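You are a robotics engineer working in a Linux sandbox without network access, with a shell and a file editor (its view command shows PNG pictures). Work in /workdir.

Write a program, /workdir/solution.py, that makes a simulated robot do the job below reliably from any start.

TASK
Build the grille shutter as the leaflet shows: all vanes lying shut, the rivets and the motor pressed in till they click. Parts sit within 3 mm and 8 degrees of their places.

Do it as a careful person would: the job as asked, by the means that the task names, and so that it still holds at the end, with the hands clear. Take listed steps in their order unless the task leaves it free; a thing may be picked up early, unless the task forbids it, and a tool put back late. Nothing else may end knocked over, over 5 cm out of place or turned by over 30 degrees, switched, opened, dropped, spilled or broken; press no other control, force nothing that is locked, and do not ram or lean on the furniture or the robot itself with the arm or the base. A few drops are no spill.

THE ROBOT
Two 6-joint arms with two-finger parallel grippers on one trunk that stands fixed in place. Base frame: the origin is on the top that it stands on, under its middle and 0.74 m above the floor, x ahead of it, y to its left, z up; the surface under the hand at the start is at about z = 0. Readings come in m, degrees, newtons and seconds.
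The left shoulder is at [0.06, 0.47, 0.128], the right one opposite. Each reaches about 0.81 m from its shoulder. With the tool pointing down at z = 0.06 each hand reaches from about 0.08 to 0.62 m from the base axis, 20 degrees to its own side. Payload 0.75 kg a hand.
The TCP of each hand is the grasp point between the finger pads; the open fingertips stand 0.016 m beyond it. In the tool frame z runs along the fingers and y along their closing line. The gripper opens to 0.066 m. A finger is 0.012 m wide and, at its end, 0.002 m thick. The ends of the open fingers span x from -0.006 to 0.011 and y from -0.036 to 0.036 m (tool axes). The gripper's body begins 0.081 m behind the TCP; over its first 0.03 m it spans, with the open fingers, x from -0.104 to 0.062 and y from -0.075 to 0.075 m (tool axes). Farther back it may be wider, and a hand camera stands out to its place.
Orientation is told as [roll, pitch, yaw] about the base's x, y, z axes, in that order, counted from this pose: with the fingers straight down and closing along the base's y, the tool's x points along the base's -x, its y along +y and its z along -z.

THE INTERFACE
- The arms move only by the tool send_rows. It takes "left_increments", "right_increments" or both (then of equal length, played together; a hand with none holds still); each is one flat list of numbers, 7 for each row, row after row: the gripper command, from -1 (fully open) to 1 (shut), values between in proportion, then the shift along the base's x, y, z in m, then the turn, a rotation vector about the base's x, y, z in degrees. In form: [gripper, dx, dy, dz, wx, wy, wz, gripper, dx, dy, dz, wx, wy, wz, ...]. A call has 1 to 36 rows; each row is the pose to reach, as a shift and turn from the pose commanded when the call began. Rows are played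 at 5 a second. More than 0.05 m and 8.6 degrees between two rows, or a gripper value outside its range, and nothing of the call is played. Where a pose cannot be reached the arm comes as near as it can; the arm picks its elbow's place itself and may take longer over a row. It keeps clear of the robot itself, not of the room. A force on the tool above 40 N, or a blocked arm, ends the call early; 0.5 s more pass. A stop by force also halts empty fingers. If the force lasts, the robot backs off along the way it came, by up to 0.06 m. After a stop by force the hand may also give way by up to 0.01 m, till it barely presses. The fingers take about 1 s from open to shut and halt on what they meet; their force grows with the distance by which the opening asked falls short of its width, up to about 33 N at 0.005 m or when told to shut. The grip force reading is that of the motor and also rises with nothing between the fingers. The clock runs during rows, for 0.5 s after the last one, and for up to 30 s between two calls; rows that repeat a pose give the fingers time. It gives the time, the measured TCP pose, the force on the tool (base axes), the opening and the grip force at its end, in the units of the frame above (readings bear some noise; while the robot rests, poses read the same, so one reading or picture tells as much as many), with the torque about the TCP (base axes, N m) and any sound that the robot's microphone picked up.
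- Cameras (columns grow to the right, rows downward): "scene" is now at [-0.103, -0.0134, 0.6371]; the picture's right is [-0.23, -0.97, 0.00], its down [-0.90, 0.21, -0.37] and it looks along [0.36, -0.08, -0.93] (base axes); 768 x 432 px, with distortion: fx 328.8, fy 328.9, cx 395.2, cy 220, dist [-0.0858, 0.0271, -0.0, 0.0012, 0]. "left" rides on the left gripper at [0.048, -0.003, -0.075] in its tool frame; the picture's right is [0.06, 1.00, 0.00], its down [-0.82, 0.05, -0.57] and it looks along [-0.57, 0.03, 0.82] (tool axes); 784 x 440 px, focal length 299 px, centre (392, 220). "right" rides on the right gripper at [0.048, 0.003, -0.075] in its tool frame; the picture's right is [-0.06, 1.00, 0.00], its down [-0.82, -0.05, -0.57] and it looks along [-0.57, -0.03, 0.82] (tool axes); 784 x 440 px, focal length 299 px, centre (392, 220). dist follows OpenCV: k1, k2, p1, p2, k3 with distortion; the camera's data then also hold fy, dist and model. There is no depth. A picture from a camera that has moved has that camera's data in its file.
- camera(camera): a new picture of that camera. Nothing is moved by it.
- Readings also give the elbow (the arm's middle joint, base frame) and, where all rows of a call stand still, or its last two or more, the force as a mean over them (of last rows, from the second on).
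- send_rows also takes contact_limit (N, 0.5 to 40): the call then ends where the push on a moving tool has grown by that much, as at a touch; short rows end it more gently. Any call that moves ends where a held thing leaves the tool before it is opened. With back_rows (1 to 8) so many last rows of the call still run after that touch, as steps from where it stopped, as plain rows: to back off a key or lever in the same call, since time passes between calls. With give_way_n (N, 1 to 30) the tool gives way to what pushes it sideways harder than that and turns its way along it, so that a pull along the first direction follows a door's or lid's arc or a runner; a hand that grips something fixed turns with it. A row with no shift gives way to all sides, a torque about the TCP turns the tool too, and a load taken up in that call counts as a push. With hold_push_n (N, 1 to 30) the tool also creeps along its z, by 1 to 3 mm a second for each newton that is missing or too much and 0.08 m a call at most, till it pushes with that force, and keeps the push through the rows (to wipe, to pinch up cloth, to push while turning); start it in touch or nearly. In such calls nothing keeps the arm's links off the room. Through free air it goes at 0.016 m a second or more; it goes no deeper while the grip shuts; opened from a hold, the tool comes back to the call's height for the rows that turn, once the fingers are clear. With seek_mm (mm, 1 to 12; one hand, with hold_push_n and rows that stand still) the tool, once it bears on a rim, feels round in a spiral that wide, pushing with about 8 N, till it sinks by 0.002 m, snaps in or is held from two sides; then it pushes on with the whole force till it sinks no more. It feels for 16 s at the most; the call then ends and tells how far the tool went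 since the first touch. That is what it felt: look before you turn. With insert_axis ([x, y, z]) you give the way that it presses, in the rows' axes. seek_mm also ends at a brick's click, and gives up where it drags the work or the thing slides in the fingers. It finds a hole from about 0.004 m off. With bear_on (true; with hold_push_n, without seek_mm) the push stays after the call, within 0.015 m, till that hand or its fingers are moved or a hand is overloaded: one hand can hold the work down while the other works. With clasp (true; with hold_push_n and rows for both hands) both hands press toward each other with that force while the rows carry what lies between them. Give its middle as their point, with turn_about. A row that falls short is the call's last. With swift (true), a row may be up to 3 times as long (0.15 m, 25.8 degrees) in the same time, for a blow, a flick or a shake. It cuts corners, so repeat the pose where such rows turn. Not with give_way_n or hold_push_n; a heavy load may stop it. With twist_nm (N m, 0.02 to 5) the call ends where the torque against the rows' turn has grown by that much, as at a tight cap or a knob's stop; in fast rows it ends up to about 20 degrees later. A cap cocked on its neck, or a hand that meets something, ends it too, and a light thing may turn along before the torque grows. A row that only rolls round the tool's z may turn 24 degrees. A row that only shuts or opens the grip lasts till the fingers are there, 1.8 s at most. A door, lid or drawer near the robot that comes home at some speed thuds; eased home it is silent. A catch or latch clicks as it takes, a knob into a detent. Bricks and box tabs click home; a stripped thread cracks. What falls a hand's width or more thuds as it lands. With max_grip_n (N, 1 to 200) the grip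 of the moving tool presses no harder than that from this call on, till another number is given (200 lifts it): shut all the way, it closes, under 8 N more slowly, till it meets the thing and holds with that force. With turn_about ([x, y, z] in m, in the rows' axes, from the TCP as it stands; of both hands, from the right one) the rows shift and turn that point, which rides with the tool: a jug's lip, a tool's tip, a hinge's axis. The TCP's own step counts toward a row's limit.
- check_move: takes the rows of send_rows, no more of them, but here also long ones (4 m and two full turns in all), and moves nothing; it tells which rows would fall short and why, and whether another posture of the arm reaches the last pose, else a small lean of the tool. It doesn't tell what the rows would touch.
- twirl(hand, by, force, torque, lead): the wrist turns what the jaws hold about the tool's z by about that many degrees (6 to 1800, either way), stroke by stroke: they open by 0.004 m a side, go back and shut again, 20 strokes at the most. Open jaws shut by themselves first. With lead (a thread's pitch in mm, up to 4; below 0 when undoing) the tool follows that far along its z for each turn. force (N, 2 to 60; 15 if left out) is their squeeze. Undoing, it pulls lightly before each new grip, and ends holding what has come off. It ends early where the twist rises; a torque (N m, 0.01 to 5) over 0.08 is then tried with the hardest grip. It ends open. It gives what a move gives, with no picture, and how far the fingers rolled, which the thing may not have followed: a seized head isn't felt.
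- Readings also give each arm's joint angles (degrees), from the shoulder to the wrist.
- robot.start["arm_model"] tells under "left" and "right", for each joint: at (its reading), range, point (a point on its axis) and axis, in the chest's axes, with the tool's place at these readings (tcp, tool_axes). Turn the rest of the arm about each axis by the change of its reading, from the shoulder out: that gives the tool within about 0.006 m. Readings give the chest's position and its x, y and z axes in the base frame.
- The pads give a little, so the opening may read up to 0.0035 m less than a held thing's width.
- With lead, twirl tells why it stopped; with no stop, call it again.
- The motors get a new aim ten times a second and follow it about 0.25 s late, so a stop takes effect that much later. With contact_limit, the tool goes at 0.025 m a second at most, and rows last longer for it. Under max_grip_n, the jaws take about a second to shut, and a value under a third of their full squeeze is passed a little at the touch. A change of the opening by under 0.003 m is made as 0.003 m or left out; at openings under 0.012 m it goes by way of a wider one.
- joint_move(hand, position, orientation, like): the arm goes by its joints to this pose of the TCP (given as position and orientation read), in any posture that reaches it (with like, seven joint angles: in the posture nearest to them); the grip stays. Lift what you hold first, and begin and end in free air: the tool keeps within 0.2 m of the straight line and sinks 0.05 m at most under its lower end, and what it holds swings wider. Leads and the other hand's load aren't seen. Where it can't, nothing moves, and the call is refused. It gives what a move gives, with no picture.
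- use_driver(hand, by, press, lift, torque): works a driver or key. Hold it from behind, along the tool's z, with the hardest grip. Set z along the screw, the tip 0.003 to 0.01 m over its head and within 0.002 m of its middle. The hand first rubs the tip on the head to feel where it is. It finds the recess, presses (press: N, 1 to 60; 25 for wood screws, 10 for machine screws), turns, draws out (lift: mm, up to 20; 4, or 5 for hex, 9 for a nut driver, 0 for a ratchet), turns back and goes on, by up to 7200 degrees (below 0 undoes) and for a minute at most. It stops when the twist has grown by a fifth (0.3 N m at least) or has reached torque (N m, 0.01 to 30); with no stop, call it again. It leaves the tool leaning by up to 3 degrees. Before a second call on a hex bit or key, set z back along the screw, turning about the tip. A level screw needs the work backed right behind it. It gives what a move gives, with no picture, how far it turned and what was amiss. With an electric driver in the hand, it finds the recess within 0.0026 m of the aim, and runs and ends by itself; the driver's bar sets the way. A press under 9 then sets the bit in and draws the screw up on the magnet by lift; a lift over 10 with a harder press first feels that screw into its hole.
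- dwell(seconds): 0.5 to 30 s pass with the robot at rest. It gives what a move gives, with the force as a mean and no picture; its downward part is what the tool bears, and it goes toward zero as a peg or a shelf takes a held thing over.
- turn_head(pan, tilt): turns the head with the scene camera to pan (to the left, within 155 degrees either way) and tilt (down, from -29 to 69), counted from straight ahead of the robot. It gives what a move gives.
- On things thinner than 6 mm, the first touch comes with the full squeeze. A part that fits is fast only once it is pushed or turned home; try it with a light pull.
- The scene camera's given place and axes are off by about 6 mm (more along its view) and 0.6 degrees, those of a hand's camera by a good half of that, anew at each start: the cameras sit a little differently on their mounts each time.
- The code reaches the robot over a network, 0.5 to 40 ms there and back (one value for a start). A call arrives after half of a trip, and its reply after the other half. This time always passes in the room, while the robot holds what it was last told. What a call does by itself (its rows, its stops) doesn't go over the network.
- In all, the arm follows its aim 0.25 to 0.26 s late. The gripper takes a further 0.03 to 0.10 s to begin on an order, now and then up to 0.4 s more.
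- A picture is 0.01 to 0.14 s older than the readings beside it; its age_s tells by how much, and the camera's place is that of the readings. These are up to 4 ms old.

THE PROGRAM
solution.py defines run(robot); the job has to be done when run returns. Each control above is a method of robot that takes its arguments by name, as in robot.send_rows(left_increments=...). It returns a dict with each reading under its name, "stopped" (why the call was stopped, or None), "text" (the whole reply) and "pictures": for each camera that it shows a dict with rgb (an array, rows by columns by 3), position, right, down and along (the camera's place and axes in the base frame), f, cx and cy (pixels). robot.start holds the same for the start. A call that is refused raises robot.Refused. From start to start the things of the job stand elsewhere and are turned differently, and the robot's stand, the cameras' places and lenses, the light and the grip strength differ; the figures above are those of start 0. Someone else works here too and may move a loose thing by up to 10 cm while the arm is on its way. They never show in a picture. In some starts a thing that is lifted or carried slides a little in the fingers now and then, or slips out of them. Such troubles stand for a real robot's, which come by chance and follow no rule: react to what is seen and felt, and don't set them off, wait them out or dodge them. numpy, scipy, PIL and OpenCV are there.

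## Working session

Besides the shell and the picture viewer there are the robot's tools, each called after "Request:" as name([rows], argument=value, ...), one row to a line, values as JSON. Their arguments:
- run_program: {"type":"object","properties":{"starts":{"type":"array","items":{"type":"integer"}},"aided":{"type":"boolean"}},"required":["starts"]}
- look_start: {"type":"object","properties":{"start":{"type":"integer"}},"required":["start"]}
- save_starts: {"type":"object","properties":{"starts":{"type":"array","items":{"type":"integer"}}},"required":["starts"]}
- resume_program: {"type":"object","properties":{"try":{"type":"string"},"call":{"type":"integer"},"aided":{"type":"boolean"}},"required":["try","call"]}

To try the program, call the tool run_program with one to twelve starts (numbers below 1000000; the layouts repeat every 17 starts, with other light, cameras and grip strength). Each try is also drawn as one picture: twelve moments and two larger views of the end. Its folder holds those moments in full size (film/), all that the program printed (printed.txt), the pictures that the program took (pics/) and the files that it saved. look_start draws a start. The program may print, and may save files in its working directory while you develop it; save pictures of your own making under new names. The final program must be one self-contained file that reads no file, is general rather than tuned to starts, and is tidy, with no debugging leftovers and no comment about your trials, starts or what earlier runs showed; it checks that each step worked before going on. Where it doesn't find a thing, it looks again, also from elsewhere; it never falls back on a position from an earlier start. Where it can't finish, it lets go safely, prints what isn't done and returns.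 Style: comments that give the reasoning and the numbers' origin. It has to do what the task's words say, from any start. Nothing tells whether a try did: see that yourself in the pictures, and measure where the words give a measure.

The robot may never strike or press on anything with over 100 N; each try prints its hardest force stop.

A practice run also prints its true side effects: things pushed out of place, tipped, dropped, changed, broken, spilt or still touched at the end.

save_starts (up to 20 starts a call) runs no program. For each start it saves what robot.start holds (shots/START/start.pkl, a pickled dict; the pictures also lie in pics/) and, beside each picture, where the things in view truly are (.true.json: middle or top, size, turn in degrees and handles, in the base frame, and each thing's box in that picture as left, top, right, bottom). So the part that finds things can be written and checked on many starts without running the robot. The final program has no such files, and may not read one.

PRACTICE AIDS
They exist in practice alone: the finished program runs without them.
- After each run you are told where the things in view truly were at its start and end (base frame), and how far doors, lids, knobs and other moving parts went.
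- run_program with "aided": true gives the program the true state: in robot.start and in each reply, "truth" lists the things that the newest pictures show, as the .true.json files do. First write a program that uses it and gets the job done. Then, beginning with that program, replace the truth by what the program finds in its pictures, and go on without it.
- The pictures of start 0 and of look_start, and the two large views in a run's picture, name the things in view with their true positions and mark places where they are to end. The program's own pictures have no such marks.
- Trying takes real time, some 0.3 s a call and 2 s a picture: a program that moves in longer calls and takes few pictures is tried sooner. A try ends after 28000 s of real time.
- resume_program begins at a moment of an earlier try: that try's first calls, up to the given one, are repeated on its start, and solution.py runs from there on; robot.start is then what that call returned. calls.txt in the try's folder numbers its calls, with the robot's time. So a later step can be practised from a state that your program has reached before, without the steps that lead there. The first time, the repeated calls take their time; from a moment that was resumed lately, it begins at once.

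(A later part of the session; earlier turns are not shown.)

```bash
cd /workdir; cat src/e_job.py
```

```text
# -------------------------------------------------------------------------------- the job

CARRY = 55    # mm of air under a carried part; the tallest thing passed is 44 mm high
FOUND = 0.6   # fits of a thing that is there score 0.7 to 1, fits of nothing below 0.5
# Views of the frame that tell the joints' errors apart: the hand's turn, its lean toward the
# shoulder and the front (degrees), and the camera's distance (m).
STANCES = ((90, 10, 0, 0.28), (90, 35, 0, 0.30), (170, 25, 0, 0.22), (135, 10, 15, 0.16),
           (45, 15, 30, 0.2), (0, 25, 10, 0.27), (0, 35, 0, 0.17), (0, 8, 0, 0.16))


@dataclass
class Load:
    kind: Kind
    arm: Arm
    width: float
    held: np.ndarray    # its pose in the tool
    origin: np.ndarray  # where it was taken from


def turned_spread(T, spread):
    """A spread along the outer axes of a pose, told along its own."""
    return (np.reshape(spread, (2, 3)) @ abs(T[:3, :3])).ravel()


def spun(solid, T, degrees):
    """The pose, turned about the vertical through the solid's middle."""
    middle = pose(apply(T, solid.middle))
    return middle @ turn(z=degrees) @ inverse(middle) @ T


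def guesses(view, kind, rests, point):
    """Rough poses that a thing near a point may have in a view."""
    for rest in rests:
        top = 0.8 * kind.solid.heights(rest)[1] * MM
        overview = Overview(view.picture, view.camera, top, point[:2], (170, 170), view.colours.hue)
        near = norm(overview.places - point[:2]) < 45 * MM
        for _, rough in overview.find(kind.solid, rest, near, 0.3)[:2]:
            # The map tells neither a thing's two ends apart nor the motor's sides.
            for angle in range(0, 360, 45 if kind is MOTORS else 180):
                yield spun(kind.solid, rough, angle)


class Job:
    def __init__(self, robot):
        self.robot = robot
        self.arms = {side: Arm(robot, side) for side in ("left", "right")}
        self.bench = self.frame = self.load = None
        self.fitted = []    # parts seen in their seats
        self.clicked = []   # parts heard to click home
        self.strays = {}    # the points where parts that have gone amiss were last known to be
        self.blocked = []   # poses that the hand could not get to

    def pending(self):
        return [part for part in PARTS
                if part not in (self.clicked if part.kind.catch else self.fitted)]

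    def assembly(self, without=None):
        return [(shutter(*(part for part in self.fitted if part is not without)), self.frame)]

    def around(self, kind, T):
        """What is known to lie near a thing at this pose."""
        in_holder = kind is RIVETS and T[2, 2] > 0.95 and abs(T[2, 3] / MM - HOLDER_TOP) < 4
        return self.assembly() * (kind is not FRAMES) + [(SOCKET, T)] * bool(in_holder)

    def go(self, arm, target, height=100):
        """Only one arm is over the work at a time."""
        for other in self.arms.values():
            if other is not arm:
                other.park()
        arm.travel(arm.drawn_in(target), height)

    # ---- finding the frame

    def outlooks(self):
        """Pictures of the table with their cameras' poses: from the head, then from the hands."""
        for arm in self.arms.values():
            arm.park()
        picture = self.robot.camera(camera="scene")["pictures"]["scene"]
        self.bench = Bench(picture)
        yield picture, camera_pose(picture)
        for y, arm in itertools.product((0, 0.25), self.arms.values()):
            target = arm.sighting((0.18, y * arm.sign, 0), 60, 15, 0, 0.32)
            if arm.reaches(target):
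                self.go(arm, target)
                yield arm.picture(), arm.tool @ arm.mount

    def candidates(self, solid, rests):
        """Rough poses of things that look like the solid, as a list for each outlook."""
        for picture, camera in self.outlooks():
            found = []
            for rest in rests:
                height = 0.8 * solid.heights(rest)[1] * MM
                found += Overview(picture, camera, height).find(solid, rest, self.bench.area)
            yield [T for _, T in sorted(found, key=lambda f: -f[0])]

    def sight_frame(self, arm, stance, spread):
        """Looks at the whole frame from a stance; returns the view and the fit, or None."""
        target = arm.sighting(self.frame[:3, 3], *stance)
        if not (self.bench.clears(apply(target, HAND_BODY)) and arm.reaches(target)):
            return None
        self.go(arm, target, 0)
        view = arm.look()
        found = fit(view, *self.assembly()[0], spread)
        return (view, found) if found.quality > FOUND else None

    def calibrate(self, arm):
        """Learns an arm's errors from views of the frame, and its camera's from the fingers."""
        stated, errors = arm.mount, []
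        for places in filter(None, self.candidates(FRAME, [UPRIGHT])):
            self.frame, sightings = places[0], []
            for stance in STANCES:
                sighting = self.sight_frame(arm, stance, (18, 18, 12, 3, 3, 5))
                if sighting:
                    sightings.append(sighting)
                    view = sighting[0]
                    fingers = fit(view, OPEN_FINGERS, view.camera @ inverse(stated),
                                  (4, 4, 6, .3, .3, .3))
                    if fingers.quality > FOUND:
                        errors.append(offset(stated, inverse(fingers.pose) @ view.camera))
                    mount = stated @ motion(np.median(errors or [np.zeros(6)], axis=0) * MM_DEG)
                    self.frame, worst = arm.calibrate(sightings, places[0], mount)
            if len(sightings) >= 5 and worst < 4:
                arm.table_hue = np.median([view.colours.hue for view, _ in sightings], axis=0)
                return self.frame
            arm.offsets = np.zeros(6)
        raise Setback(f"the {arm.side} hand's camera does not make out the frame")

    def views_of_frame(self):
        """Finds the frame afresh, and yields views of it from one side after the other."""
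        for places in filter(None, self.candidates(shutter(*self.fitted), [UPRIGHT])):
            self.frame, seen = places[0], False
            for stance, side in itertools.product((STANCES[0], STANCES[5]), ("right", "left")):
                sighting = self.sight_frame(self.arms[side], stance, (12, 12, .3, .05, .05, 4))
                if sighting:
                    self.frame, seen = sighting[1].pose, True
                    yield sighting[0]
            if seen:
                return
        raise Setback("the frame is nowhere to be seen")

    def track_frame(self, view, spread):
        """Corrects the frame's pose, if the view shows enough of it."""
        others = [(self.load.kind.solid, view.tool @ self.load.held)] if self.load else []
        found = fit(view, *self.assembly()[0], spread, others)
        if found.quality > FOUND:
            self.frame = found.pose
        return found.quality > FOUND

    # ---- checking the work

    def seated(self, part, found, view):
        """Whether a fit shows a part within the task's 3 mm and 8 degrees of its seat.

        A part left on a rim is at least 4.5 mm too high; the camera judges depth to 0.8 %.
        """
        miss = min((offset(self.frame @ part.seat, twin) for twin in part.kind.twins(found.pose)),
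                   key=lambda d: norm(d[3:]))
        doubt = 0.008 * norm(offset(view.camera, found.pose)[:3])
        return (found.quality > FOUND and norm(miss[:2]) < 2.8
                and abs(miss[2]) < 1.5 + doubt + part.kind.catch
                and norm(miss[3:5 if part.kind is RIVETS else 6]) < 6)

    def inspect(self, part, view):
        found = fit(view, part.kind.solid, self.frame @ part.seat, (1.5, 1.5, 2, 1.5, 1.5, 1.5),
                    self.assembly(without=part))
        return self.seated(part, found, view)

    def review(self):
        """Returns the fitted parts that no view shows in their seats, and takes them up again."""
        # A dropped part may hide them, so they are not judged until it has been picked up.
        doubtful = [] if self.strays else self.fitted
        for view in self.views_of_frame():
            doubtful = [part for part in doubtful if not self.inspect(part, view)]
            if not doubtful:
                break
        for part in doubtful:
            # What has clicked, or lies under a seated part, can't have come out.
            covered = not part.kind.catch and any(
                other.seat[2, 3] > part.seat[2, 3] and other.seat[1, 3] * part.seat[1, 3] >= 0
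                for other in self.fitted if other not in doubtful)
            if not covered and part not in self.clicked:
                self.fitted.remove(part)
                self.strays[part] = apply(self.frame @ part.seat, part.kind.solid.middle)
        return doubtful

    # ---- finding loose parts

    def look_down_on(self, point, side):
        """A view of a point from 0.2 m above it, clear of the fingers; None if out of reach."""
        for arm in sorted(self.arms.values(), key=lambda arm: arm.side != side):
            for yaw in (0, -45, -90, 45, -135, 90):
                wanted = pose(point) @ turn(z=yaw * arm.sign) @ shift(-20, 0, 100) @ DOWN
                target = arm.kept_off(wanted)
                if (abs(offset(wanted, target)[:2]) < (30, 110)).all() and (
                        self.bench.clears(apply(target, HAND_BODY)) and arm.reaches(target)):
                    self.go(arm, target)
                    return arm.look()
        return None

    def recognise(self, view, kind, point):
        """The fit that best explains a view of a loose thing near a point, or None.

        It is sought as it was laid out, then as it may have fallen, then on top of other things.
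        """
        solid, best, best_score, match = kind.solid, None, 0, 0
        for rests, height, odds in ((kind.rests[:1], 0, 1), (kind.rests[1:], 0, 0.9),
                                    *((kind.rests, height, 0.75) for height in (8, 18, 29))):
            # The smaller a thing, the more it may be tilted and the less its size tells its height.
            size = norm(solid.corners - solid.middle).max() / MM
            rise, tilt = (5, min(18, 700 / size)) if height else (size / 40, 1)
            for guess in guesses(view, kind, [raised(rest, height) for rest in rests], point):
                spread = turned_spread(guess, (8, 8, rise, tilt, tilt, 12))
                found = fit(view, solid, guess, spread, self.around(kind, guess))
                if (found.quality > FOUND and solid.heights(found.pose)[0] > -6
                        and intrusion(apply(found.pose, solid.core), self.assembly()) < 3):
                    like = likeness(view, solid, found.pose, self.around(kind, found.pose))
                    if like > 0.15 and like * found.support * odds > best_score:
                        best, best_score, match = found, like * found.support * odds, like
            if match > 0.42 and best.quality > (0.93 if odds == 1 else 0.85):
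                break
        return best if best and best.quality > 0.7 else None

    def locate(self, part):
        """Yields the fit and view of each thing of the part's kind that is not yet fitted."""
        def points():
            if part in self.strays:
                yield self.strays[part]
            for places in self.candidates(solid, part.kind.rests[:2]):
                # The parts already fitted show up as well, so the frame is searched last.
                places = sorted(places[:6], key=lambda T: (
                    abs(offset(self.frame, T)[:2]) < (100, 90)).all())
                distinct = []
                for point in (apply(T, solid.middle) for T in places):
                    if all(norm(point - other) > 35 * MM for other in distinct):
                        distinct.append(point)
                yield from distinct[:4]

        solid = part.kind.solid
        for point in points():
            view = self.look_down_on(point, part.side)
            found = view and self.recognise(view, part.kind, point)
            if found:
                yield found, view

    # ---- choosing grips and places

    def admits(self, arm, tool):
        return self.bench.clears(apply(tool, HAND_BODY)) and arm.spans(raised(tool, 20))

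    def holds(self, kind, arm, grip, T):
        """The twins of a pose at which there is room for a grip, the easiest on the wrist first."""
        outward = T[:2, 3] - arm.shoulder
        outward = outward / norm(outward) + (1, 0)
        for twin in sorted(kind.twins(T), key=lambda twin: (twin @ grip.tool)[:2, 0] @ outward):
            tool = twin @ grip.tool
            # Beyond a lean of 62 degrees the hand lies on the work whichever side is down.
            if tool[2, 2] < -np.cos(62 * DEG) and self.admits(arm, tool):
                fingers = apply(tool, np.vstack([finger_points(grip.width + gap, 45)
                                                 for gap in (3, 12)]))
                if (fingers[:, 2].min() / MM > min(0, kind.solid.heights(T)[0]) + 1.5
                        and intrusion(fingers, [(kind.solid, twin), *self.around(kind, twin)]) < 0
                        and arm.bends_to(tool)):
                    yield twin

    def picks(self, kind, arm, T, view):
        """The (grip, pose)s in which an arm can take a thing, without the doubtful if possible."""
        def doubtful(grip, twin):
            """Something unknown shows where a finger is to go, or the hand got stuck there."""
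            tool = twin @ grip.tool
            tips = apply(inverse(view.camera) @ tool, finger_points(grip.width + 14, 8))
            pixels = view.project(tips)
            bare = view.expect(pixels, [(kind.solid, T), *self.around(kind, twin)]) == TABLE
            covered = view.colours.distance(TABLE)[view.index(pixels)] > 1.5
            return ((bare & covered & view.inside(pixels)).mean() > 0.25 or any(
                (abs(offset(tool, other)) < 12).all() for other in self.blocked))

        picks = [(grip, twin) for grip in kind.grips for twin in self.holds(kind, arm, grip, T)]
        picks.sort(key=lambda pick: round((pick[1] @ pick[0].tool)[2, 2], 1))  # upright hand first
        return [pick for pick in picks if not doubtful(*pick)] or picks

    def plan(self, kind, arm, picks, goals):
        """The first (grip, start, end) that brings a thing to one of the goals, or None."""
        for grip, start in picks:
            ends = list(itertools.islice(
                (end for goal in goals for end in self.holds(kind, arm, grip, goal)), 5))
            if ends and arm.reaches(start @ grip.tool):
                for end in ends:
                    if arm.reaches(end @ grip.tool):
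                        return grip, start, end
        return None

    def spots(self, part, attitudes):
        """Poses on the bare table that the part's own arm reaches, and some that both do."""
        places = np.mgrid[0:0.37:0.02, -0.46:0.47:0.02].reshape(2, -1).T
< truncated 22 characters > (abs(norm(places - arm.shoulder) - 0.38) < 0.18) & (norm(places) > BERTH)
                 for side, arm in self.arms.items()}
        spots = []
        for attitude, yaw in itertools.product(attitudes, ALL_ROUND):
            T = turn(z=heading(self.frame) + yaw) @ attitude
            outline = apply(T, part.kind.solid.samples[::5, 0])[:, :2]
            rooms = np.array([self.bench.room(outline + place) for place in places])
            for room in (rooms * handy[part.side], rooms * handy["left"] * handy["right"]):
                while room.max() > 12 * MM:
                    place = places[room.argmax()]
                    spots.append(pose((*place, 0)) @ T)
                    room[norm(places - place) < 0.05] = 0
        return spots

    def stations(self, part, T):
        """Lists of poses to bring a thing to: its seat, then those ever more moves from it."""
        def possible(arm, grip, goal):
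            return next(self.holds(kind, arm, grip, goal), None) is not None

        kind = part.kind
        goals = [raised(self.frame @ part.seat, kind.catch)]
        yield goals
        goals = self.spots(part, kind.landings) or goals
        yield goals
        if T[2, 2] < -0.97:
            # What stands on its head is first tipped over on to its side.
            yield self.spots(part, lying(kind.solid, turn(x=128), air=2))
        fallen = self.spots(part, [max(kind.rests[1:], key=lambda rest: rest[2, :3] @ T[2, :3])])
        for _ in range(2):
            onward = [(arm, grip) for arm in self.arms.values() for grip in kind.grips
                      if any(possible(arm, grip, goal) for goal in goals)]
            # A thing may turn by a few degrees as it is let go.
            goals = [spot for spot in fallen if any(
                all(possible(arm, grip, spun(kind.solid, spot, angle)) for angle in (-7, 7))
                for arm, grip in onward)]
            yield goals

    def workable(self, frame, margin):
        """Whether the arms reach all empty seats of a frame there, give or take some mm."""
        return all(any(self.admits(self.arms[part.side], shift(*d) @ T @ part.kind.grips[0].tool)
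                       for T in part.kind.twins(frame @ part.seat))
                   for d in ((-margin, 0), (0, margin), (0, -margin))
                   for part in self.pending()[::-1])

    # ---- handling

    def grasp(self, kind, arm, grip, T):
        """Measures a thing once more from close by and shuts the fingers on it."""
        tool = T @ grip.tool
        depth = FINGERTIP + (tool[2, 3] / MM - kind.solid.heights(T)[1]) / tool[2, 2]
        self.go(arm, raised(backed(tool, depth + 12), 35))
        arm.set_opening(min(66, kind.grips[0].width + 24))
        arm.move(arm.drawn_in(backed(tool, depth + 12)))
        arm.settle(arm.drawn_in(backed(tool, depth + 8)), (2, 2, 3, 1, 1, 1))
        found = fit(arm.look(), kind.solid, T, turned_spread(T, (3, 3, 1, .4, .4, 2)),
                    self.around(kind, T))
        if found.quality < FOUND or norm(offset(T, found.pose)[:3]) > 10:
            raise Setback(f"the {kind.solid.name} is no longer where it lay")
        tool = found.pose @ grip.tool
        arm.set_opening(grip.width + 14)
        self.blocked.append(tool)
        arm.move(backed(tool, 1), stride=8)
        arm.settle(tool, (.8, .8, .9, .6, .6, .8))
        arm.fingers(0)
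        held = inverse(arm.tool) @ found.pose
        # The fingers draw the thing to their middle.
        held = shift(y=-(held @ grip.tool)[1, 3] / MM) @ held
        self.load = Load(kind, arm, grip.width, held, found.pose)
        self.check_grip()
        self.blocked.pop()

    def gripping(self):
        """The pads give by up to 3.5 mm."""
        load = self.load
        return bool(load) and max(0.7, load.width - 4) < load.arm.opening / MM < load.width + 1

    def check_grip(self):
        if not self.gripping():
            raise Setback(f"the {self.load.kind.solid.name} is not between the fingers")

    def measure_load(self):
        """Finds how the load sits in the fingers, in which it may have slid; returns the view."""
        self.check_grip()
        load, view, fits = self.load, self.load.arm.look(), []
        for slide, swing in ((1, 1), (4, 6), (8, 15), (10, 30)):
            spread = turned_spread(load.held, (slide, 0.5, slide, 1, swing, 1))
            fits.append(fit(view, load.kind.solid, view.tool @ load.held, spread, self.assembly()))
            if fits[-1].quality > 0.8:
                break
        found = max(fits, key=lambda f: f.quality)
        if found.quality < FOUND:
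            raise Setback("it sits askew in the fingers")
        load.held = inverse(view.tool) @ found.pose
        return view

    def carry(self, target):
        """A load that is tilted on the way swings, and gets more air under it."""
        arm = self.load.arm
        swing = norm(arm.tool[:3, 2] - target[:3, 2])
        self.go(arm, target, max(arm.tool[2, 3], target[2, 3]) / MM + 40 * swing)

    def release(self):
        load, self.load = self.load, None
        arm = load.arm
        arm.fingers(max(load.width, arm.opening / MM) + 8)
        arm.move(arm.drawn_in(backed(arm.tool, 25)), stride=8)
        arm.set_opening(66)
        arm.lift(20)

    def lay_down(self, spot):
        arm = self.load.arm
        target = spot @ inverse(self.load.held)
        height = 6 + (STEM if len(self.around(self.load.kind, spot)) > 1 else 0)
        self.carry(raised(target, CARRY))
        arm.move(raised(target, height + 4))
        arm.settle(raised(target, height), (1, 1, 1.5, 1, 1, 2))
        arm.lower(raised(target, 0.5))
        self.release()

    def vantage(self, part, tool):
        """A pose nearer the frame's middle, from which the camera sees past the fingers."""
        return pose(-0.4 * part.seat[1, 3] * self.frame[:3, 1]) @ tool

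    def insert(self, part, seat):
        """Lowers the load into its seat, and tries again beside it if it stays on the rim."""
        load, arm, kind = self.load, self.load.arm, part.kind

        def target(height):
            return raised(self.frame @ shift(*nudge) @ seat @ inverse(load.held), height)

        def measure(spread):
            seen = self.track_frame(self.measure_load(), spread)
            if norm(offset(planned, load.held)[3:]) > 8 and not (
                    self.admits(arm, target(0)) and arm.reaches(target(0))):
                raise Setback("it has slid too far in the fingers")
            return seen

        if kind is BARS:
            # The pins take a bar that is 2.2 mm too far out, but 0.7 mm inward it meets the ribs.
            seat = shift(y=0.8 * np.sign(seat[1, 3])) @ seat
        planned = load.held
        for nudge in ((0, 0), (0, 0), (0.8, 0), (-0.8, 0), (0, 0.8), (0, -0.8)):
            self.carry(self.vantage(part, target(kind.entry + 38)))
            if not measure((5, 5, 1.5, .3, .3, 2)):
                raise Setback("the frame is not where it was")
            arm.move(target(kind.entry + 9))
            arm.settle(target(kind.entry + 6), (2, 2, 2, 1, 1, 1))
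            measure((.5, .5, .5, .1, .1, .15))
            arm.settle(target(kind.entry + 3), (.45, .6, 1.5, .6, .6, .4))
            arm.lower(target(0.5))
            self.measure_load()
            # Every rim is at least 6 mm high.
            if (abs(offset(self.frame @ seat, arm.tool @ load.held)) < (4, 4, 3.5, 4, 4, 4)).all():
                return
            arm.lift(kind.entry + 10)
        raise Setback("it does not go into its seat")

    def let_go(self):
        """Puts down what is still held, and leaves both hands open and in free air."""
        load, part = self.load, (self.pending() or PARTS)[0]
        if load and load.kind is not FRAMES:
            kind, arm, T = load.kind, load.arm, load.arm.tool @ load.held
            self.strays[part] = apply(T, kind.solid.middle) * (1, 1, 0) + (0, 0, 15 * MM)
            if self.gripping() and norm(offset(load.origin, T)[:3]) > 3:
                arm.lift(max(0, CARRY + kind.entry - T[2, 3] / MM))
                goals = ([load.origin] * (len(self.around(kind, load.origin)) > 1)
                         + self.spots(part, kind.landings + kind.rests[1:]))
                grip = Grip(inverse(load.held), load.width)
                ends = (end for goal in goals for end in self.holds(kind, arm, grip, goal))
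                end = next((end for end in ends if arm.reaches(end @ grip.tool)), load.origin)
                self.strays[part] = apply(end, kind.solid.middle)
                self.lay_down(end)
        if self.load:
            self.release()
        for arm in self.arms.values():
            if arm.tool[2, 3] < 0.09:
                arm.lift(40)
            arm.set_opening(66)

    # ---- the steps

    def arrange(self):
        """Slides the frame, as little as brings all empty seats well within reach."""
        view, steps = next(self.views_of_frame()), range(-132, 133, 6)
        moves = sorted(itertools.product(steps, steps, range(-40, 41, 4)),
                       key=lambda m: m[0] ** 2 + m[1] ** 2 + (1.7 * m[2]) ** 2)
        goals = (shift(x, y) @ spun(FRAME, self.frame, angle) for x, y, angle in moves)
        goals = list(itertools.islice((T for T in goals if self.workable(T, 8)), 1))
        for arm in (self.arms["right"], self.arms["left"]):
            plan = self.plan(FRAMES, arm, self.picks(FRAMES, arm, self.frame, view), goals)
            if plan:
                self.grasp(FRAMES, arm, *plan[:2])
                target = plan[2] @ inverse(self.load.held)
                arm.move(target, stride=4)
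                arm.settle(target, (2, 2, 3, 2, 2, 1.5))
                self.release()
                self.review()
                return
        raise Setback("the frame lies where the arms can't work on it")

    def fetch(self, part):
        """Sets a part in its seat or, if no one grip does for that, lays it down more handily."""
        kind, finds = part.kind, self.locate(part)
        found, view = next(finds, (None, None))
        if found is None:
            self.strays.pop(part, None)
            raise Setback("it is nowhere to be seen within reach")
        if kind is RIVETS and part.seat[1, 3] < 0 and found.pose[2, 2] < 0.8:
            # Only the far seat has room for a leaning hand, so a fallen rivet is kept for that.
            found, view = next((find for find in finds if find[0].pose[2, 2] > 0.8), (found, view))
        self.strays[part] = apply(found.pose, kind.solid.middle)
        if self.seated(part, found, view):
            return self.accept(part)
        arms = sorted(self.arms.values(), key=lambda arm: arm.side != part.side)
        for moves, goals in enumerate(self.stations(part)):
            for arm in arms:
                plan = self.plan(kind, arm, self.picks(kind, arm, found.pose, view), goals)
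                if plan and moves == 0:
                    return self.set_in(part, arm, *plan)
                if plan:
                    self.grasp(kind, arm, *plan[:2])
                    arm.lift(CARRY)
                    self.strays[part] = apply(plan[2], kind.solid.middle)
                    return self.lay_down(plan[2])
        raise Setback("there is no way to grip it")

    def set_in(self, part, arm, grip, start, end):
        self.grasp(part.kind, arm, grip, start)
        arm.lift(CARRY)
        self.insert(part, inverse(self.frame) @ end)
        self.release()
        self.strays[part] = apply(end, part.kind.solid.middle)
        self.go(arm, self.vantage(part, arm.tool), 0)
        view = arm.look()
        self.track_frame(view, (2, 2, .5, .1, .1, .7))
        if not self.inspect(part, view):
            raise Setback("it has not stayed in its seat")
        self.accept(part)

    def accept(self, part):
        self.fitted.append(part)
        del self.strays[part]

    def press(self, part):
        """Presses a part home with the shut fingers, which can't slide along it as a grip does."""
        kind, arm = part.kind, self.arms[part.side]
        seat = raised(self.frame @ part.seat, kind.catch)
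        tools = (T @ grip.tool
                 for grip in pinches([(0, 0, kind.solid.corners[:, 2].max() / MM)], 0, -.5, (0, 180))
                 for T in self.holds(kind, arm, grip, seat))
        tool = next(filter(arm.reaches, tools), None)
        if tool is None:
            raise Setback("it can't be reached to press it")
        self.go(arm, raised(tool, 20))
        arm.fingers(0)
        arm.move(raised(tool, 8))
        arm.settle(raised(tool, 5), (1, 1, 2, .8, .8, 3))
        arm.lower(tool)
        arm.press()
        arm.lift(30)
        arm.set_opening(66)

    def advance(self):
        """Does the next thing that the first unfinished part needs."""
        part, before = self.pending()[0], [arm.clicks for arm in self.arms.values()]
        if not self.workable(self.frame, 0 if self.fitted else 4):
            return self.arrange()
        pressing = part in self.fitted
        try:
            (self.press if pressing else self.fetch)(part)
        finally:
            if part.kind.catch and [arm.clicks for arm in self.arms.values()] != before:
                self.clicked.append(part)
        if pressing and part not in self.clicked:
            raise Setback("it has not clicked")

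    def prepare(self):
        self.robot.turn_head(pan=0, tilt=68)
        # Each arm places the frame a few mm differently; from here on both use the mean.
        frames = [self.calibrate(arm) for arm in self.arms.values()]
        self.frame = between(*frames, 0.5)
        for arm, frame in zip(self.arms.values(), frames):
            arm.base = self.frame @ inverse(frame)

    def build(self):
        """Returns the parts that a last look does not show in their seats."""
        attempts, shaken = dict.fromkeys(PARTS, 0), False
        while self.pending():
            part = self.pending()[0]
            attempts[part] += 1
            if attempts[part] > 9:
                raise Setback(f"{part.name} could not be fitted")
            try:
                if shaken:
                    self.let_go()
                    self.review()
                    shaken = False
                self.advance()
            except Setback as why:
                print(f"Trying {part.name} again: {why}")
                shaken = True
        return self.review()


def run(robot):
    job, doubtful = Job(robot), []
    try:
        job.prepare()
        doubtful = job.build()
    except Setback as why:
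        print(f"Giving up: {why}")
    for tidy_up in (job.let_go, *(arm.park for arm in job.arms.values())):
        try:
            tidy_up()
        except Setback as why:
            print(f"Could not clear the hands: {why}")
    undone = [part.name for part in PARTS if part in job.pending() + doubtful]
    print("Not done: " + ", ".join(undone) if undone else "The shutter is built.")
```

```bash
cd /workdir; cat src/a_geo.py src/d_parts.py
```

```text
"""Builds the grille shutter in the leaflet's order: drive vane, three vanes, two keeper bars,
two rivets, motor.

The fits leave about a millimetre of play, but the arms read their poses several millimetres
and degrees wrong. So the scene camera only says roughly where things lie. Each arm first
learns its own errors from views of the frame; then every part is measured with the hand's
camera before it is gripped, in the fingers, over its seat and once more after it is let go.

Poses are 4 x 4 matrices in metres. Shapes are written in millimetres.
"""
import itertools
from dataclasses import dataclass
from functools import lru_cache

import cv2
import numpy as np
from scipy.ndimage import grey_closing, grey_opening
from scipy.optimize import least_squares
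from scipy.spatial import ConvexHull
from scipy.spatial.transform import Rotation

MM = 0.001
DEG = np.pi / 180
MM_DEG = np.repeat([MM, DEG], 3)


class Setback(Exception):
    """A step did not work out. It may be tried again after a fresh look."""


# ---------------------------------------------------------------------------------- poses

def pose(position=(0, 0, 0), rotation=np.eye(3)):
    T = np.eye(4)
    T[:3, :3], T[:3, 3] = rotation, position
    return T


def motion(d):
    """Pose from a shift (m) and a rotation vector (rad)."""
    return pose(d[:3], cv2.Rodrigues(np.array(d[3:], float))[0])


def shift(x=0, y=0, z=0):
    """A shift in millimetres."""
    return pose(np.array([x, y, z]) * MM)


def turn(x=0, y=0, z=0):
    """A turn by a rotation vector in degrees."""
    return motion(np.array([0, 0, 0, x, y, z]) * DEG)


def inverse(T):
    return pose(-T[:3, :3].T @ T[:3, 3], T[:3, :3].T)


def apply(T, points):
    return points @ T[:3, :3].T + T[:3, 3]


def rotvec(R):
    return Rotation.from_matrix(R).as_rotvec()


def offset(A, B):
    """Where B lies as seen from A: three millimetres and three degrees."""
    D = inverse(A) @ B
    return np.r_[D[:3, 3], rotvec(D[:3, :3])] / MM_DEG


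def difference(A, B):
    """The shift (m) and turn (rad) from A to B, along the base's axes."""
    return np.r_[B[:3, 3] - A[:3, 3], rotvec(B[:3, :3] @ A[:3, :3].T)]


def heading(T):
    """Direction of a pose's x axis over the table, in degrees."""
    return np.arctan2(T[1, 0], T[0, 0]) / DEG


def norm(v):
    return np.linalg.norm(v, axis=-1)


# --------------------------------------------------------------------------------- shapes

# Colours as ranges of log brightness, log red/green and log blue/yellow, each counted from the
# table top's value. That takes out a camera's exposure and colour cast.
COLOURS = {
    "table": ((-0.6, 0.15), (-0.02, 0.03), (-0.04, 0.03)),
    "black": ((-9.0, -0.8), (-0.12, 0.10), (-0.15, 0.25)),
    "hole": ((-9.0, -0.3), (-0.12, 0.10), (-0.15, 0.25)),
    "grey": ((-0.7, -0.05), (-0.11, -0.02), (0.12, 0.25)),
    "white": ((0.05, 0.7), (-0.10, 0.0), (0.09, 0.27)),
    "yellow": ((-1.3, 0.2), (-0.02, 0.30), (-3.0, -0.35)),
    "green": ((-1.4, 0.2), (-0.35, -0.09), (-1.2, -0.2)),
    "red": ((-1.6, 0.05), (0.4, 2.0), (-0.8, 0.35)),
    "blue": ((-1.5, 0.0), (-0.7, -0.2), (0.45, 1.3)),
}
COLOUR_NAMES = list(COLOURS)
COLOUR_NOISE = np.array([0.12, 0.04, 0.035], np.float32)
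TABLE = COLOUR_NAMES.index("table")


def box(x0, x1, y0, y1, z0, z1):
    return np.array(list(itertools.product((x0, x1), (y0, y1), (z0, z1))), float)


def lathe(x, y, rings, sides=24):
    """Corners of an upright round piece; rings are (height, radius)."""
    a = np.arange(sides) * 2 * np.pi / sides
    return np.vstack([np.c_[x + r * np.cos(a), y + r * np.sin(a), np.full(sides, z)]
                      for z, r in rings])


class Solid:
    """A thing made of convex pieces, each given as (colour, corners)."""

    def __init__(self, name, pieces, spacing=2):
        self.name = name
        self.colours = [COLOUR_NAMES.index(colour) for colour, _ in pieces]
        self.pieces = [corners * MM for _, corners in pieces]
        self.corners = np.vstack(self.pieces)
        self.middle = (self.corners.min(0) + self.corners.max(0)) / 2
        self.area = ConvexHull(self.corners[:, :2]).volume
        self.balls = [(v.mean(0), norm(v - v.mean(0)).max()) for v in self.pieces]
        # Points well inside it, to tell whether it would be stuck in something else.
        self.core = np.vstack([c + k * (v[::len(v) // 8] - c) for v, (c, _) in
                               zip(self.pieces, self.balls) for k in (0.2, 0.5, 0.8)])
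        self.planes = []
        samples = []
        for v in self.pieces:
            hull = ConvexHull(v)
            faces = hull.equations
            self.planes.append(faces[np.unique(faces.round(5) + 0.0, True, axis=0)[1]])
            for f, k in np.argwhere(hull.neighbors > np.arange(len(faces))[:, None]):
                normals = faces[[f, hull.neighbors[f, k]], :3]
                if normals[0] @ normals[1] < 0.9999:
                    a, b = v[np.delete(hull.simplices[f], k)]
                    n = max(1, round(norm(b - a) / (spacing * MM)))
                    samples += [(a + (b - a) * (i + 0.5) / n, (b - a) / norm(b - a), *normals)
                                for i in range(n)]
        self.samples = np.array(samples)

    def heights(self, T):
        """Its lowest and highest point at a pose, in mm."""
        z = apply(T, self.corners)[:, 2] / MM
        return z.min(), z.max()

    def edges(self, eye):
        """Points on outlines and sharp creases that face the eye, and the edges' directions."""
        point, along, n1, n2 = self.samples.transpose(1, 0, 2)
        front1, front2 = ((eye - point) * n1).sum(1) > 0, ((eye - point) * n2).sum(1) > 0
        keep = (front1 != front2) | (front1 & ((n1 * n2).sum(1) < 0.8))
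        return point[keep], along[keep]


def intrusion(points, bodies):
    """How many mm the deepest of the points lies in one of the (solid, pose)s."""
    return -min((apply(inverse(T), points) @ planes[:, :3].T + planes[:, 3]).max(1).min()
                for solid, T in bodies for planes in solid.planes) / MM


def cast(camera, rays, bodies):
    """Depth, surface normal and colour of what rays from a camera meet among (solid, pose)s."""
    depth = np.full(len(rays), np.inf)
    normal = np.tile([0.0, 0.0, 1.0], (len(rays), 1))
    colour = np.full(len(rays), TABLE)
    length2 = (rays * rays).sum(1)
    for solid, T in bodies:
        local = inverse(T) @ camera
        eye, D = local[:3, 3], rays @ local[:3, :3].T
        for planes, (centre, radius), paint in zip(solid.planes, solid.balls, solid.colours):
            c = centre - eye
            j = np.flatnonzero(c @ c - (D @ c) ** 2 / length2 < radius ** 2)
            if not len(j):
                continue
            slope = D[j] @ planes[:, :3].T + 1e-15
            t = -(planes[:, :3] @ eye + planes[:, 3]) / slope
            entries = np.where(slope < 0, t, -np.inf)
            entry, leave = entries.max(1), np.where(slope < 0, np.inf, t).min(1)
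            hit = (entry > 0) & (entry < leave) & (entry < depth[j])
            depth[j[hit]], colour[j[hit]] = entry[hit], paint
            normal[j[hit]] = planes[entries[hit].argmax(1), :3] @ T[:3, :3].T
    return depth, normal, colour


# All sizes below were measured on the parts with the hand cameras. The frame's x runs along
# its rails, away from the motor's end, and its y toward the motor's tray.
PITCH = 44
NOTCHES = [-81 + PITCH * k for k in range(4)]
RAIL_Y, RAIL_TOP, NOTCH_FLOOR, PIN_TOP = 62, 19.6, 9.8, 28.5
RIVET_X, END_BAR_X = -15, 96
TRAY_Y, TRAY_FLOOR, TRAY_TOP = 88.1, 4.2, 10.2
BAR_TOP, STEM, HOLDER_TOP = 12, 20, 26


def frame_pieces():
    inner, outer, end, hole = 53.9, 70, 102.8, 3.8
    pieces = [box(s * 89.3, s * end, -inner, inner, 0, RAIL_TOP) for s in (-1, 1)]
    for s in (-1, 1):
        y0, y1 = s * inner, s * outer
        pieces.append(box(-end, end, y0, y1, 0, NOTCH_FLOOR))
        # The rail's upper half is cut by the notches, whose mouths flare, and the rivet's hole.
        cuts = sorted([(-end, -end), (end, end)]
                      + [(RIVET_X + d * hole,) * 2 for d in (-1, 1)]
                      + [(x + d * 4, x + d * 5.3) for x in NOTCHES for d in (-1, 1)])
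        for (x0, top0), (x1, top1) in zip(cuts[::2], cuts[1::2]):
            pieces.append(np.vstack([box(x0, x1, y0, y1, NOTCH_FLOOR, RAIL_TOP - 2),
                                     box(top0, top1, y0, y1, RAIL_TOP, RAIL_TOP)]))
        pieces += [box(RIVET_X - hole, RIVET_X + hole, y, s * (RAIL_Y + d * hole),
                       NOTCH_FLOOR, RAIL_TOP) for y, d in ((y0, -1), (y1, 1))]
        # Ledges on which the shut blades rest, and the pins for the keeper bar.
        pieces += [box(x + 22.2, x + 35.8, s * 45.1, y0, 0, NOTCH_FLOOR) for x in NOTCHES]
        pieces += [lathe(RIVET_X + d * PITCH, s * RAIL_Y,
                         [(RAIL_TOP, 2.85), (25.6, 2.85), (PIN_TOP, 1.5)], 12) for d in (-1, 1)]
    pieces += [box(-106.8, -55.2, outer, 109.2, 0, TRAY_FLOOR),
               box(-106.8, -103.8, outer, 109.2, TRAY_FLOOR, TRAY_TOP),
               box(-58.2, -55.2, outer, 109.2, TRAY_FLOOR, TRAY_TOP),
               box(-103.8, -58.2, 106.2, 109.2, TRAY_FLOOR, TRAY_TOP)]
    return [("black", corners) for corners in pieces]


def vane_pieces(colour, front):
    """Rib, blade and the two stubs, of which the front one is longer on the drive vane."""
    stubs = [lathe(0, 3.5, [(a, 3.5), (b, 3.5)])[:, [0, 2, 1]]
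             for a, b in ((-69, -53), (53, front))]
    rib, blade = box(-6, 6, -53, 53, 1.2, 18), box(6, 36, -53, 53, 1.2, 4)
    return [(colour, corners) for corners in (rib, blade, *stubs)]


FRAME = Solid("frame", frame_pieces(), 3)
DRIVE = Solid("drive vane", vane_pieces("yellow", 83))
VANE = Solid("vane", vane_pieces("grey", 69))
BAR = Solid("keeper bar", [("white", box(-80, 80, -8, 8, 0, BAR_TOP))]
            + [("hole", lathe(x, 0, [(-0.02, r), (BAR_TOP + 0.02, r)]))
               for x, r in ((-PITCH, 3.55), (0, 4.2), (PITCH, 3.55))])
RIVET = Solid("rivet", [("red", lathe(0, 0, [(0, 8), (9.5, 8), (12, 6.7)])),
                        ("red", lathe(0, 0, [(-STEM, 1.8), (4 - STEM, 3.5), (0, 3.5)]))], 1)
MOTOR = Solid("motor", [
    ("green", np.vstack([box(-22, 22, -15.5, 15.5, 15.5, 34.5), box(-20.5, 20.5, -17, 17, 15.5, 34.5),
                         box(-20.5, 20.5, -15.5, 15.5, 14, 36)])),
    ("green", box(-22, -4.5, -17, 17, 1.8, 14)),
    ("green", box(4.5, 22, -17, 17, 1.8, 14)),
    ("black", box(-4.5, 4.5, 0, 16, 1.8, 14)),
    ("black", box(-8.8, 8.8, 17, 28.7, 18.5, 29.3)),
    ("white", box(-17, 17, -10, 10, 35, 36.02))], 1.5)
# As much of the holder as lies round one rivet, in the rivet's axes.
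SOCKET = Solid("holder", [("blue", box(-20, 20, -20, 20, -HOLDER_TOP, 0))])

FINGERTIP, PAD_X = 16.3, 3.2  # where the middle of the fingers' ends lies in the tool's axes


def finger_pieces(opening):
    """The two wedges of the fingers, then their two knuckles, in the tool's axes."""
    wedge = np.vstack([box(-1.5, 8.25, 0, 2.4, FINGERTIP, FINGERTIP),
                       box(-34.45, 26.95, 9.1, 40.9, -75, -75)])
    knuckle = lathe(20, -54, [(7, 11.5), (26, 11.5)], 12)[:, [0, 2, 1]]
    return [("black", (corners + (0, opening / 2, 0)) * (1, side, 1))
            for corners in (wedge, knuckle) for side in (-1, 1)]


OPEN_FINGERS = Solid("fingers", finger_pieces(66)[:2], 1)
# Points along the edges of the gripper's body, of its camera and of the wrist behind them.
HAND_BODY = Solid("hand", [("black", corners) for corners in (
    box(-104, 62, -75, 75, -111, -81), box(50, 66, -24, 24, -81, -62),
    box(-45, 45, -45, 45, -245, -111))], 15).samples[:, 0]
FINGER_EDGES = Solid("fingers", finger_pieces(2)[:2], 4).samples[:, 0]


def finger_points(opening, length):
    """Points along the edges of the fingers' last millimetres."""
    points = FINGER_EDGES[FINGER_EDGES[:, 2] > (FINGERTIP - length) * MM]
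    return points + np.sign(points) * (0, (opening / 2 - 1) * MM, 0)




# ------------------------------------------------------------------- the parts and their grips

@dataclass(eq=False)
class Grip:
    tool: np.ndarray  # the tool's pose on the thing
    width: float      # mm between the pads


def pinches(points, width, depth, yaws, leans=(0, 22, -22), rolls=(0,)):
    """Grips whose fingertips reach past a point of a thing by depth, the plainest first.

    At no yaw the fingers close along the thing's x and the camera is on its -y side. A lean
    turns the tool about the closing line, a roll tilts that line.
    """
    return [Grip(shift(*point) @ turn(z=yaw) @ turn(y=roll) @ turn(z=90) @ DOWN @ turn(y=-lean)
                 @ shift(z=depth) @ inverse(TIPS), width)
            for roll, lean, yaw, point in itertools.product(rolls, leans, yaws, points)]


def lying(solid, *attitudes, air=0):
    """The solid's poses in these attitudes, with its lowest point on the table or just over it."""
    return [raised(T, air - solid.heights(T)[0]) for T in attitudes]


@dataclass(eq=False)
class Kind:
    """How one sort of thing is handled."""
    solid: Solid
    grips: list
    rests: list = ()     # how it may lie: as laid out, then as it may have fallen
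    landings: list = ()  # how it may be let go on the table so that it ends upright
    entry: float = 0     # mm above its seat at which it first meets the work
    catch: float = 0     # mm above its seat at which it waits to be pressed
    symmetry: int = 1    # in how many turns about its own z it counts as the same

    def twins(self, T):
        return [T @ turn(z=360 * k / self.symmetry) for k in range(self.symmetry)]


@dataclass(eq=False)
class Part:
    name: str
    kind: Kind
    side: str         # the arm on whose side it is laid out
    seat: np.ndarray  # its pose in the frame


UPRIGHT = np.eye(4)
ALL_ROUND = sorted(np.arange(180, -180, -22.5), key=abs)
# A fallen part is taken with the hand leaning one way, and put down with it leaning the other.
# There is room for some 40 to 55 degrees either way, so these leans come in finer steps.
LEANS = ALL_ROUND + [a + b for a in (45, -45, 135, -135) for b in (7, -7, 14, -14)]


def vane_kind(solid, rib_z):
    """A vane is taken by its rib, or by its blade or a stub if it has fallen over.

    Its weight brings it upright from a tilt of up to 57 degrees backward or 81 forward.
    """
    grips = pinches([(0, y, rib_z) for y in (-16, 16, -42, 42)], 12, 3, (0, 180))
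    grips += pinches([(28, 0, 2.6)], 2.8, 4, (0, 180), [0], (90, -90))
    for depth, (y, yaw) in itertools.product((8, 4.5), ((63, 0), (-63, 180))):
        grips += pinches([(0, y, 3.5)], 7, depth, [yaw], [0], ALL_ROUND)
    return Kind(solid, grips,
                lying(solid, UPRIGHT, turn(y=-90), turn(y=155)),
                lying(solid, UPRIGHT) + lying(solid, turn(y=-40), turn(y=66), air=3),
                RAIL_TOP - NOTCH_FLOOR)


# The drive vane is taken higher up its rib, so that the fingers clear the frame's end bar.
DRIVES, VANES = vane_kind(DRIVE, 15), vane_kind(VANE, 12)
# The fingers go between the vanes' ribs. A bar on edge falls flat once tilted by 37 degrees.
BAR_POINTS = [(x, 0, 6) for x in (5, -44, 44, -68, 68)]
BARS = Kind(BAR,
            pinches(BAR_POINTS, 16, 3, [90]) + pinches(BAR_POINTS, 12, 2, [90], rolls=(90, -90)),
            lying(BAR, UPRIGHT, turn(x=90)),
            lying(BAR, UPRIGHT) + lying(BAR, turn(x=41), air=5),
            PIN_TOP - RAIL_TOP, symmetry=2)
RIVETS = Kind(RIVET,
              pinches([(0, 0, 6.5)], 16, 4, [0]) + pinches([(0, 0, 5)], 16, 1.5, [0], LEANS),
              [shift(z=HOLDER_TOP)] + lying(RIVET, turn(x=90), turn(x=180)), [], STEM, 1.5, 24)
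MOTORS = Kind(MOTOR,
              pinches([(0, 0, 22)], 44, 4, (0, 180), LEANS)
              + pinches(itertools.product((-16, 16), [0], (11, 28)), 34, 3, (90, -90), LEANS),
              lying(MOTOR, UPRIGHT, turn(x=90), turn(y=90), turn(y=-90), turn(x=180), turn(x=-60)),
              lying(MOTOR, UPRIGHT) + lying(MOTOR, turn(x=20), turn(y=20), turn(y=-20), air=2),
              13, 1.5)
# The frame is slid by its end bar, of which the last vane's blade leaves only the top free.
FRAMES = Kind(FRAME, pinches([(END_BAR_X, y, z) for z in (11, 18) for y in (0, 30, -30)],
                             13.5, 3, (0, 180)))

PARTS = [
    Part("the drive vane", DRIVES, "left", shift(NOTCHES[0], 0, NOTCH_FLOOR)),
    *(Part(f"grey vane {k}", VANES, "left", shift(NOTCHES[k], 0, NOTCH_FLOOR)) for k in (1, 2, 3)),
    *(Part(f"the {which} {kind.solid.name}", kind, "right", shift(RIVET_X, y, z))
      for kind, z in ((BARS, RAIL_TOP), (RIVETS, RAIL_TOP + BAR_TOP))
      for which, y in (("near", -RAIL_Y), ("far", RAIL_Y))),
    Part("the motor", MOTORS, "right", shift(NOTCHES[0], TRAY_Y, TRAY_FLOOR)),
]


@lru_cache
def shutter(*parts):
    """The frame with these parts in it, as one solid."""
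    return Solid("shutter", frame_pieces() + [
        (COLOUR_NAMES[colour], apply(part.seat, corners) / MM) for part in parts
        for colour, corners in zip(part.kind.solid.colours, part.kind.solid.pieces)])
```

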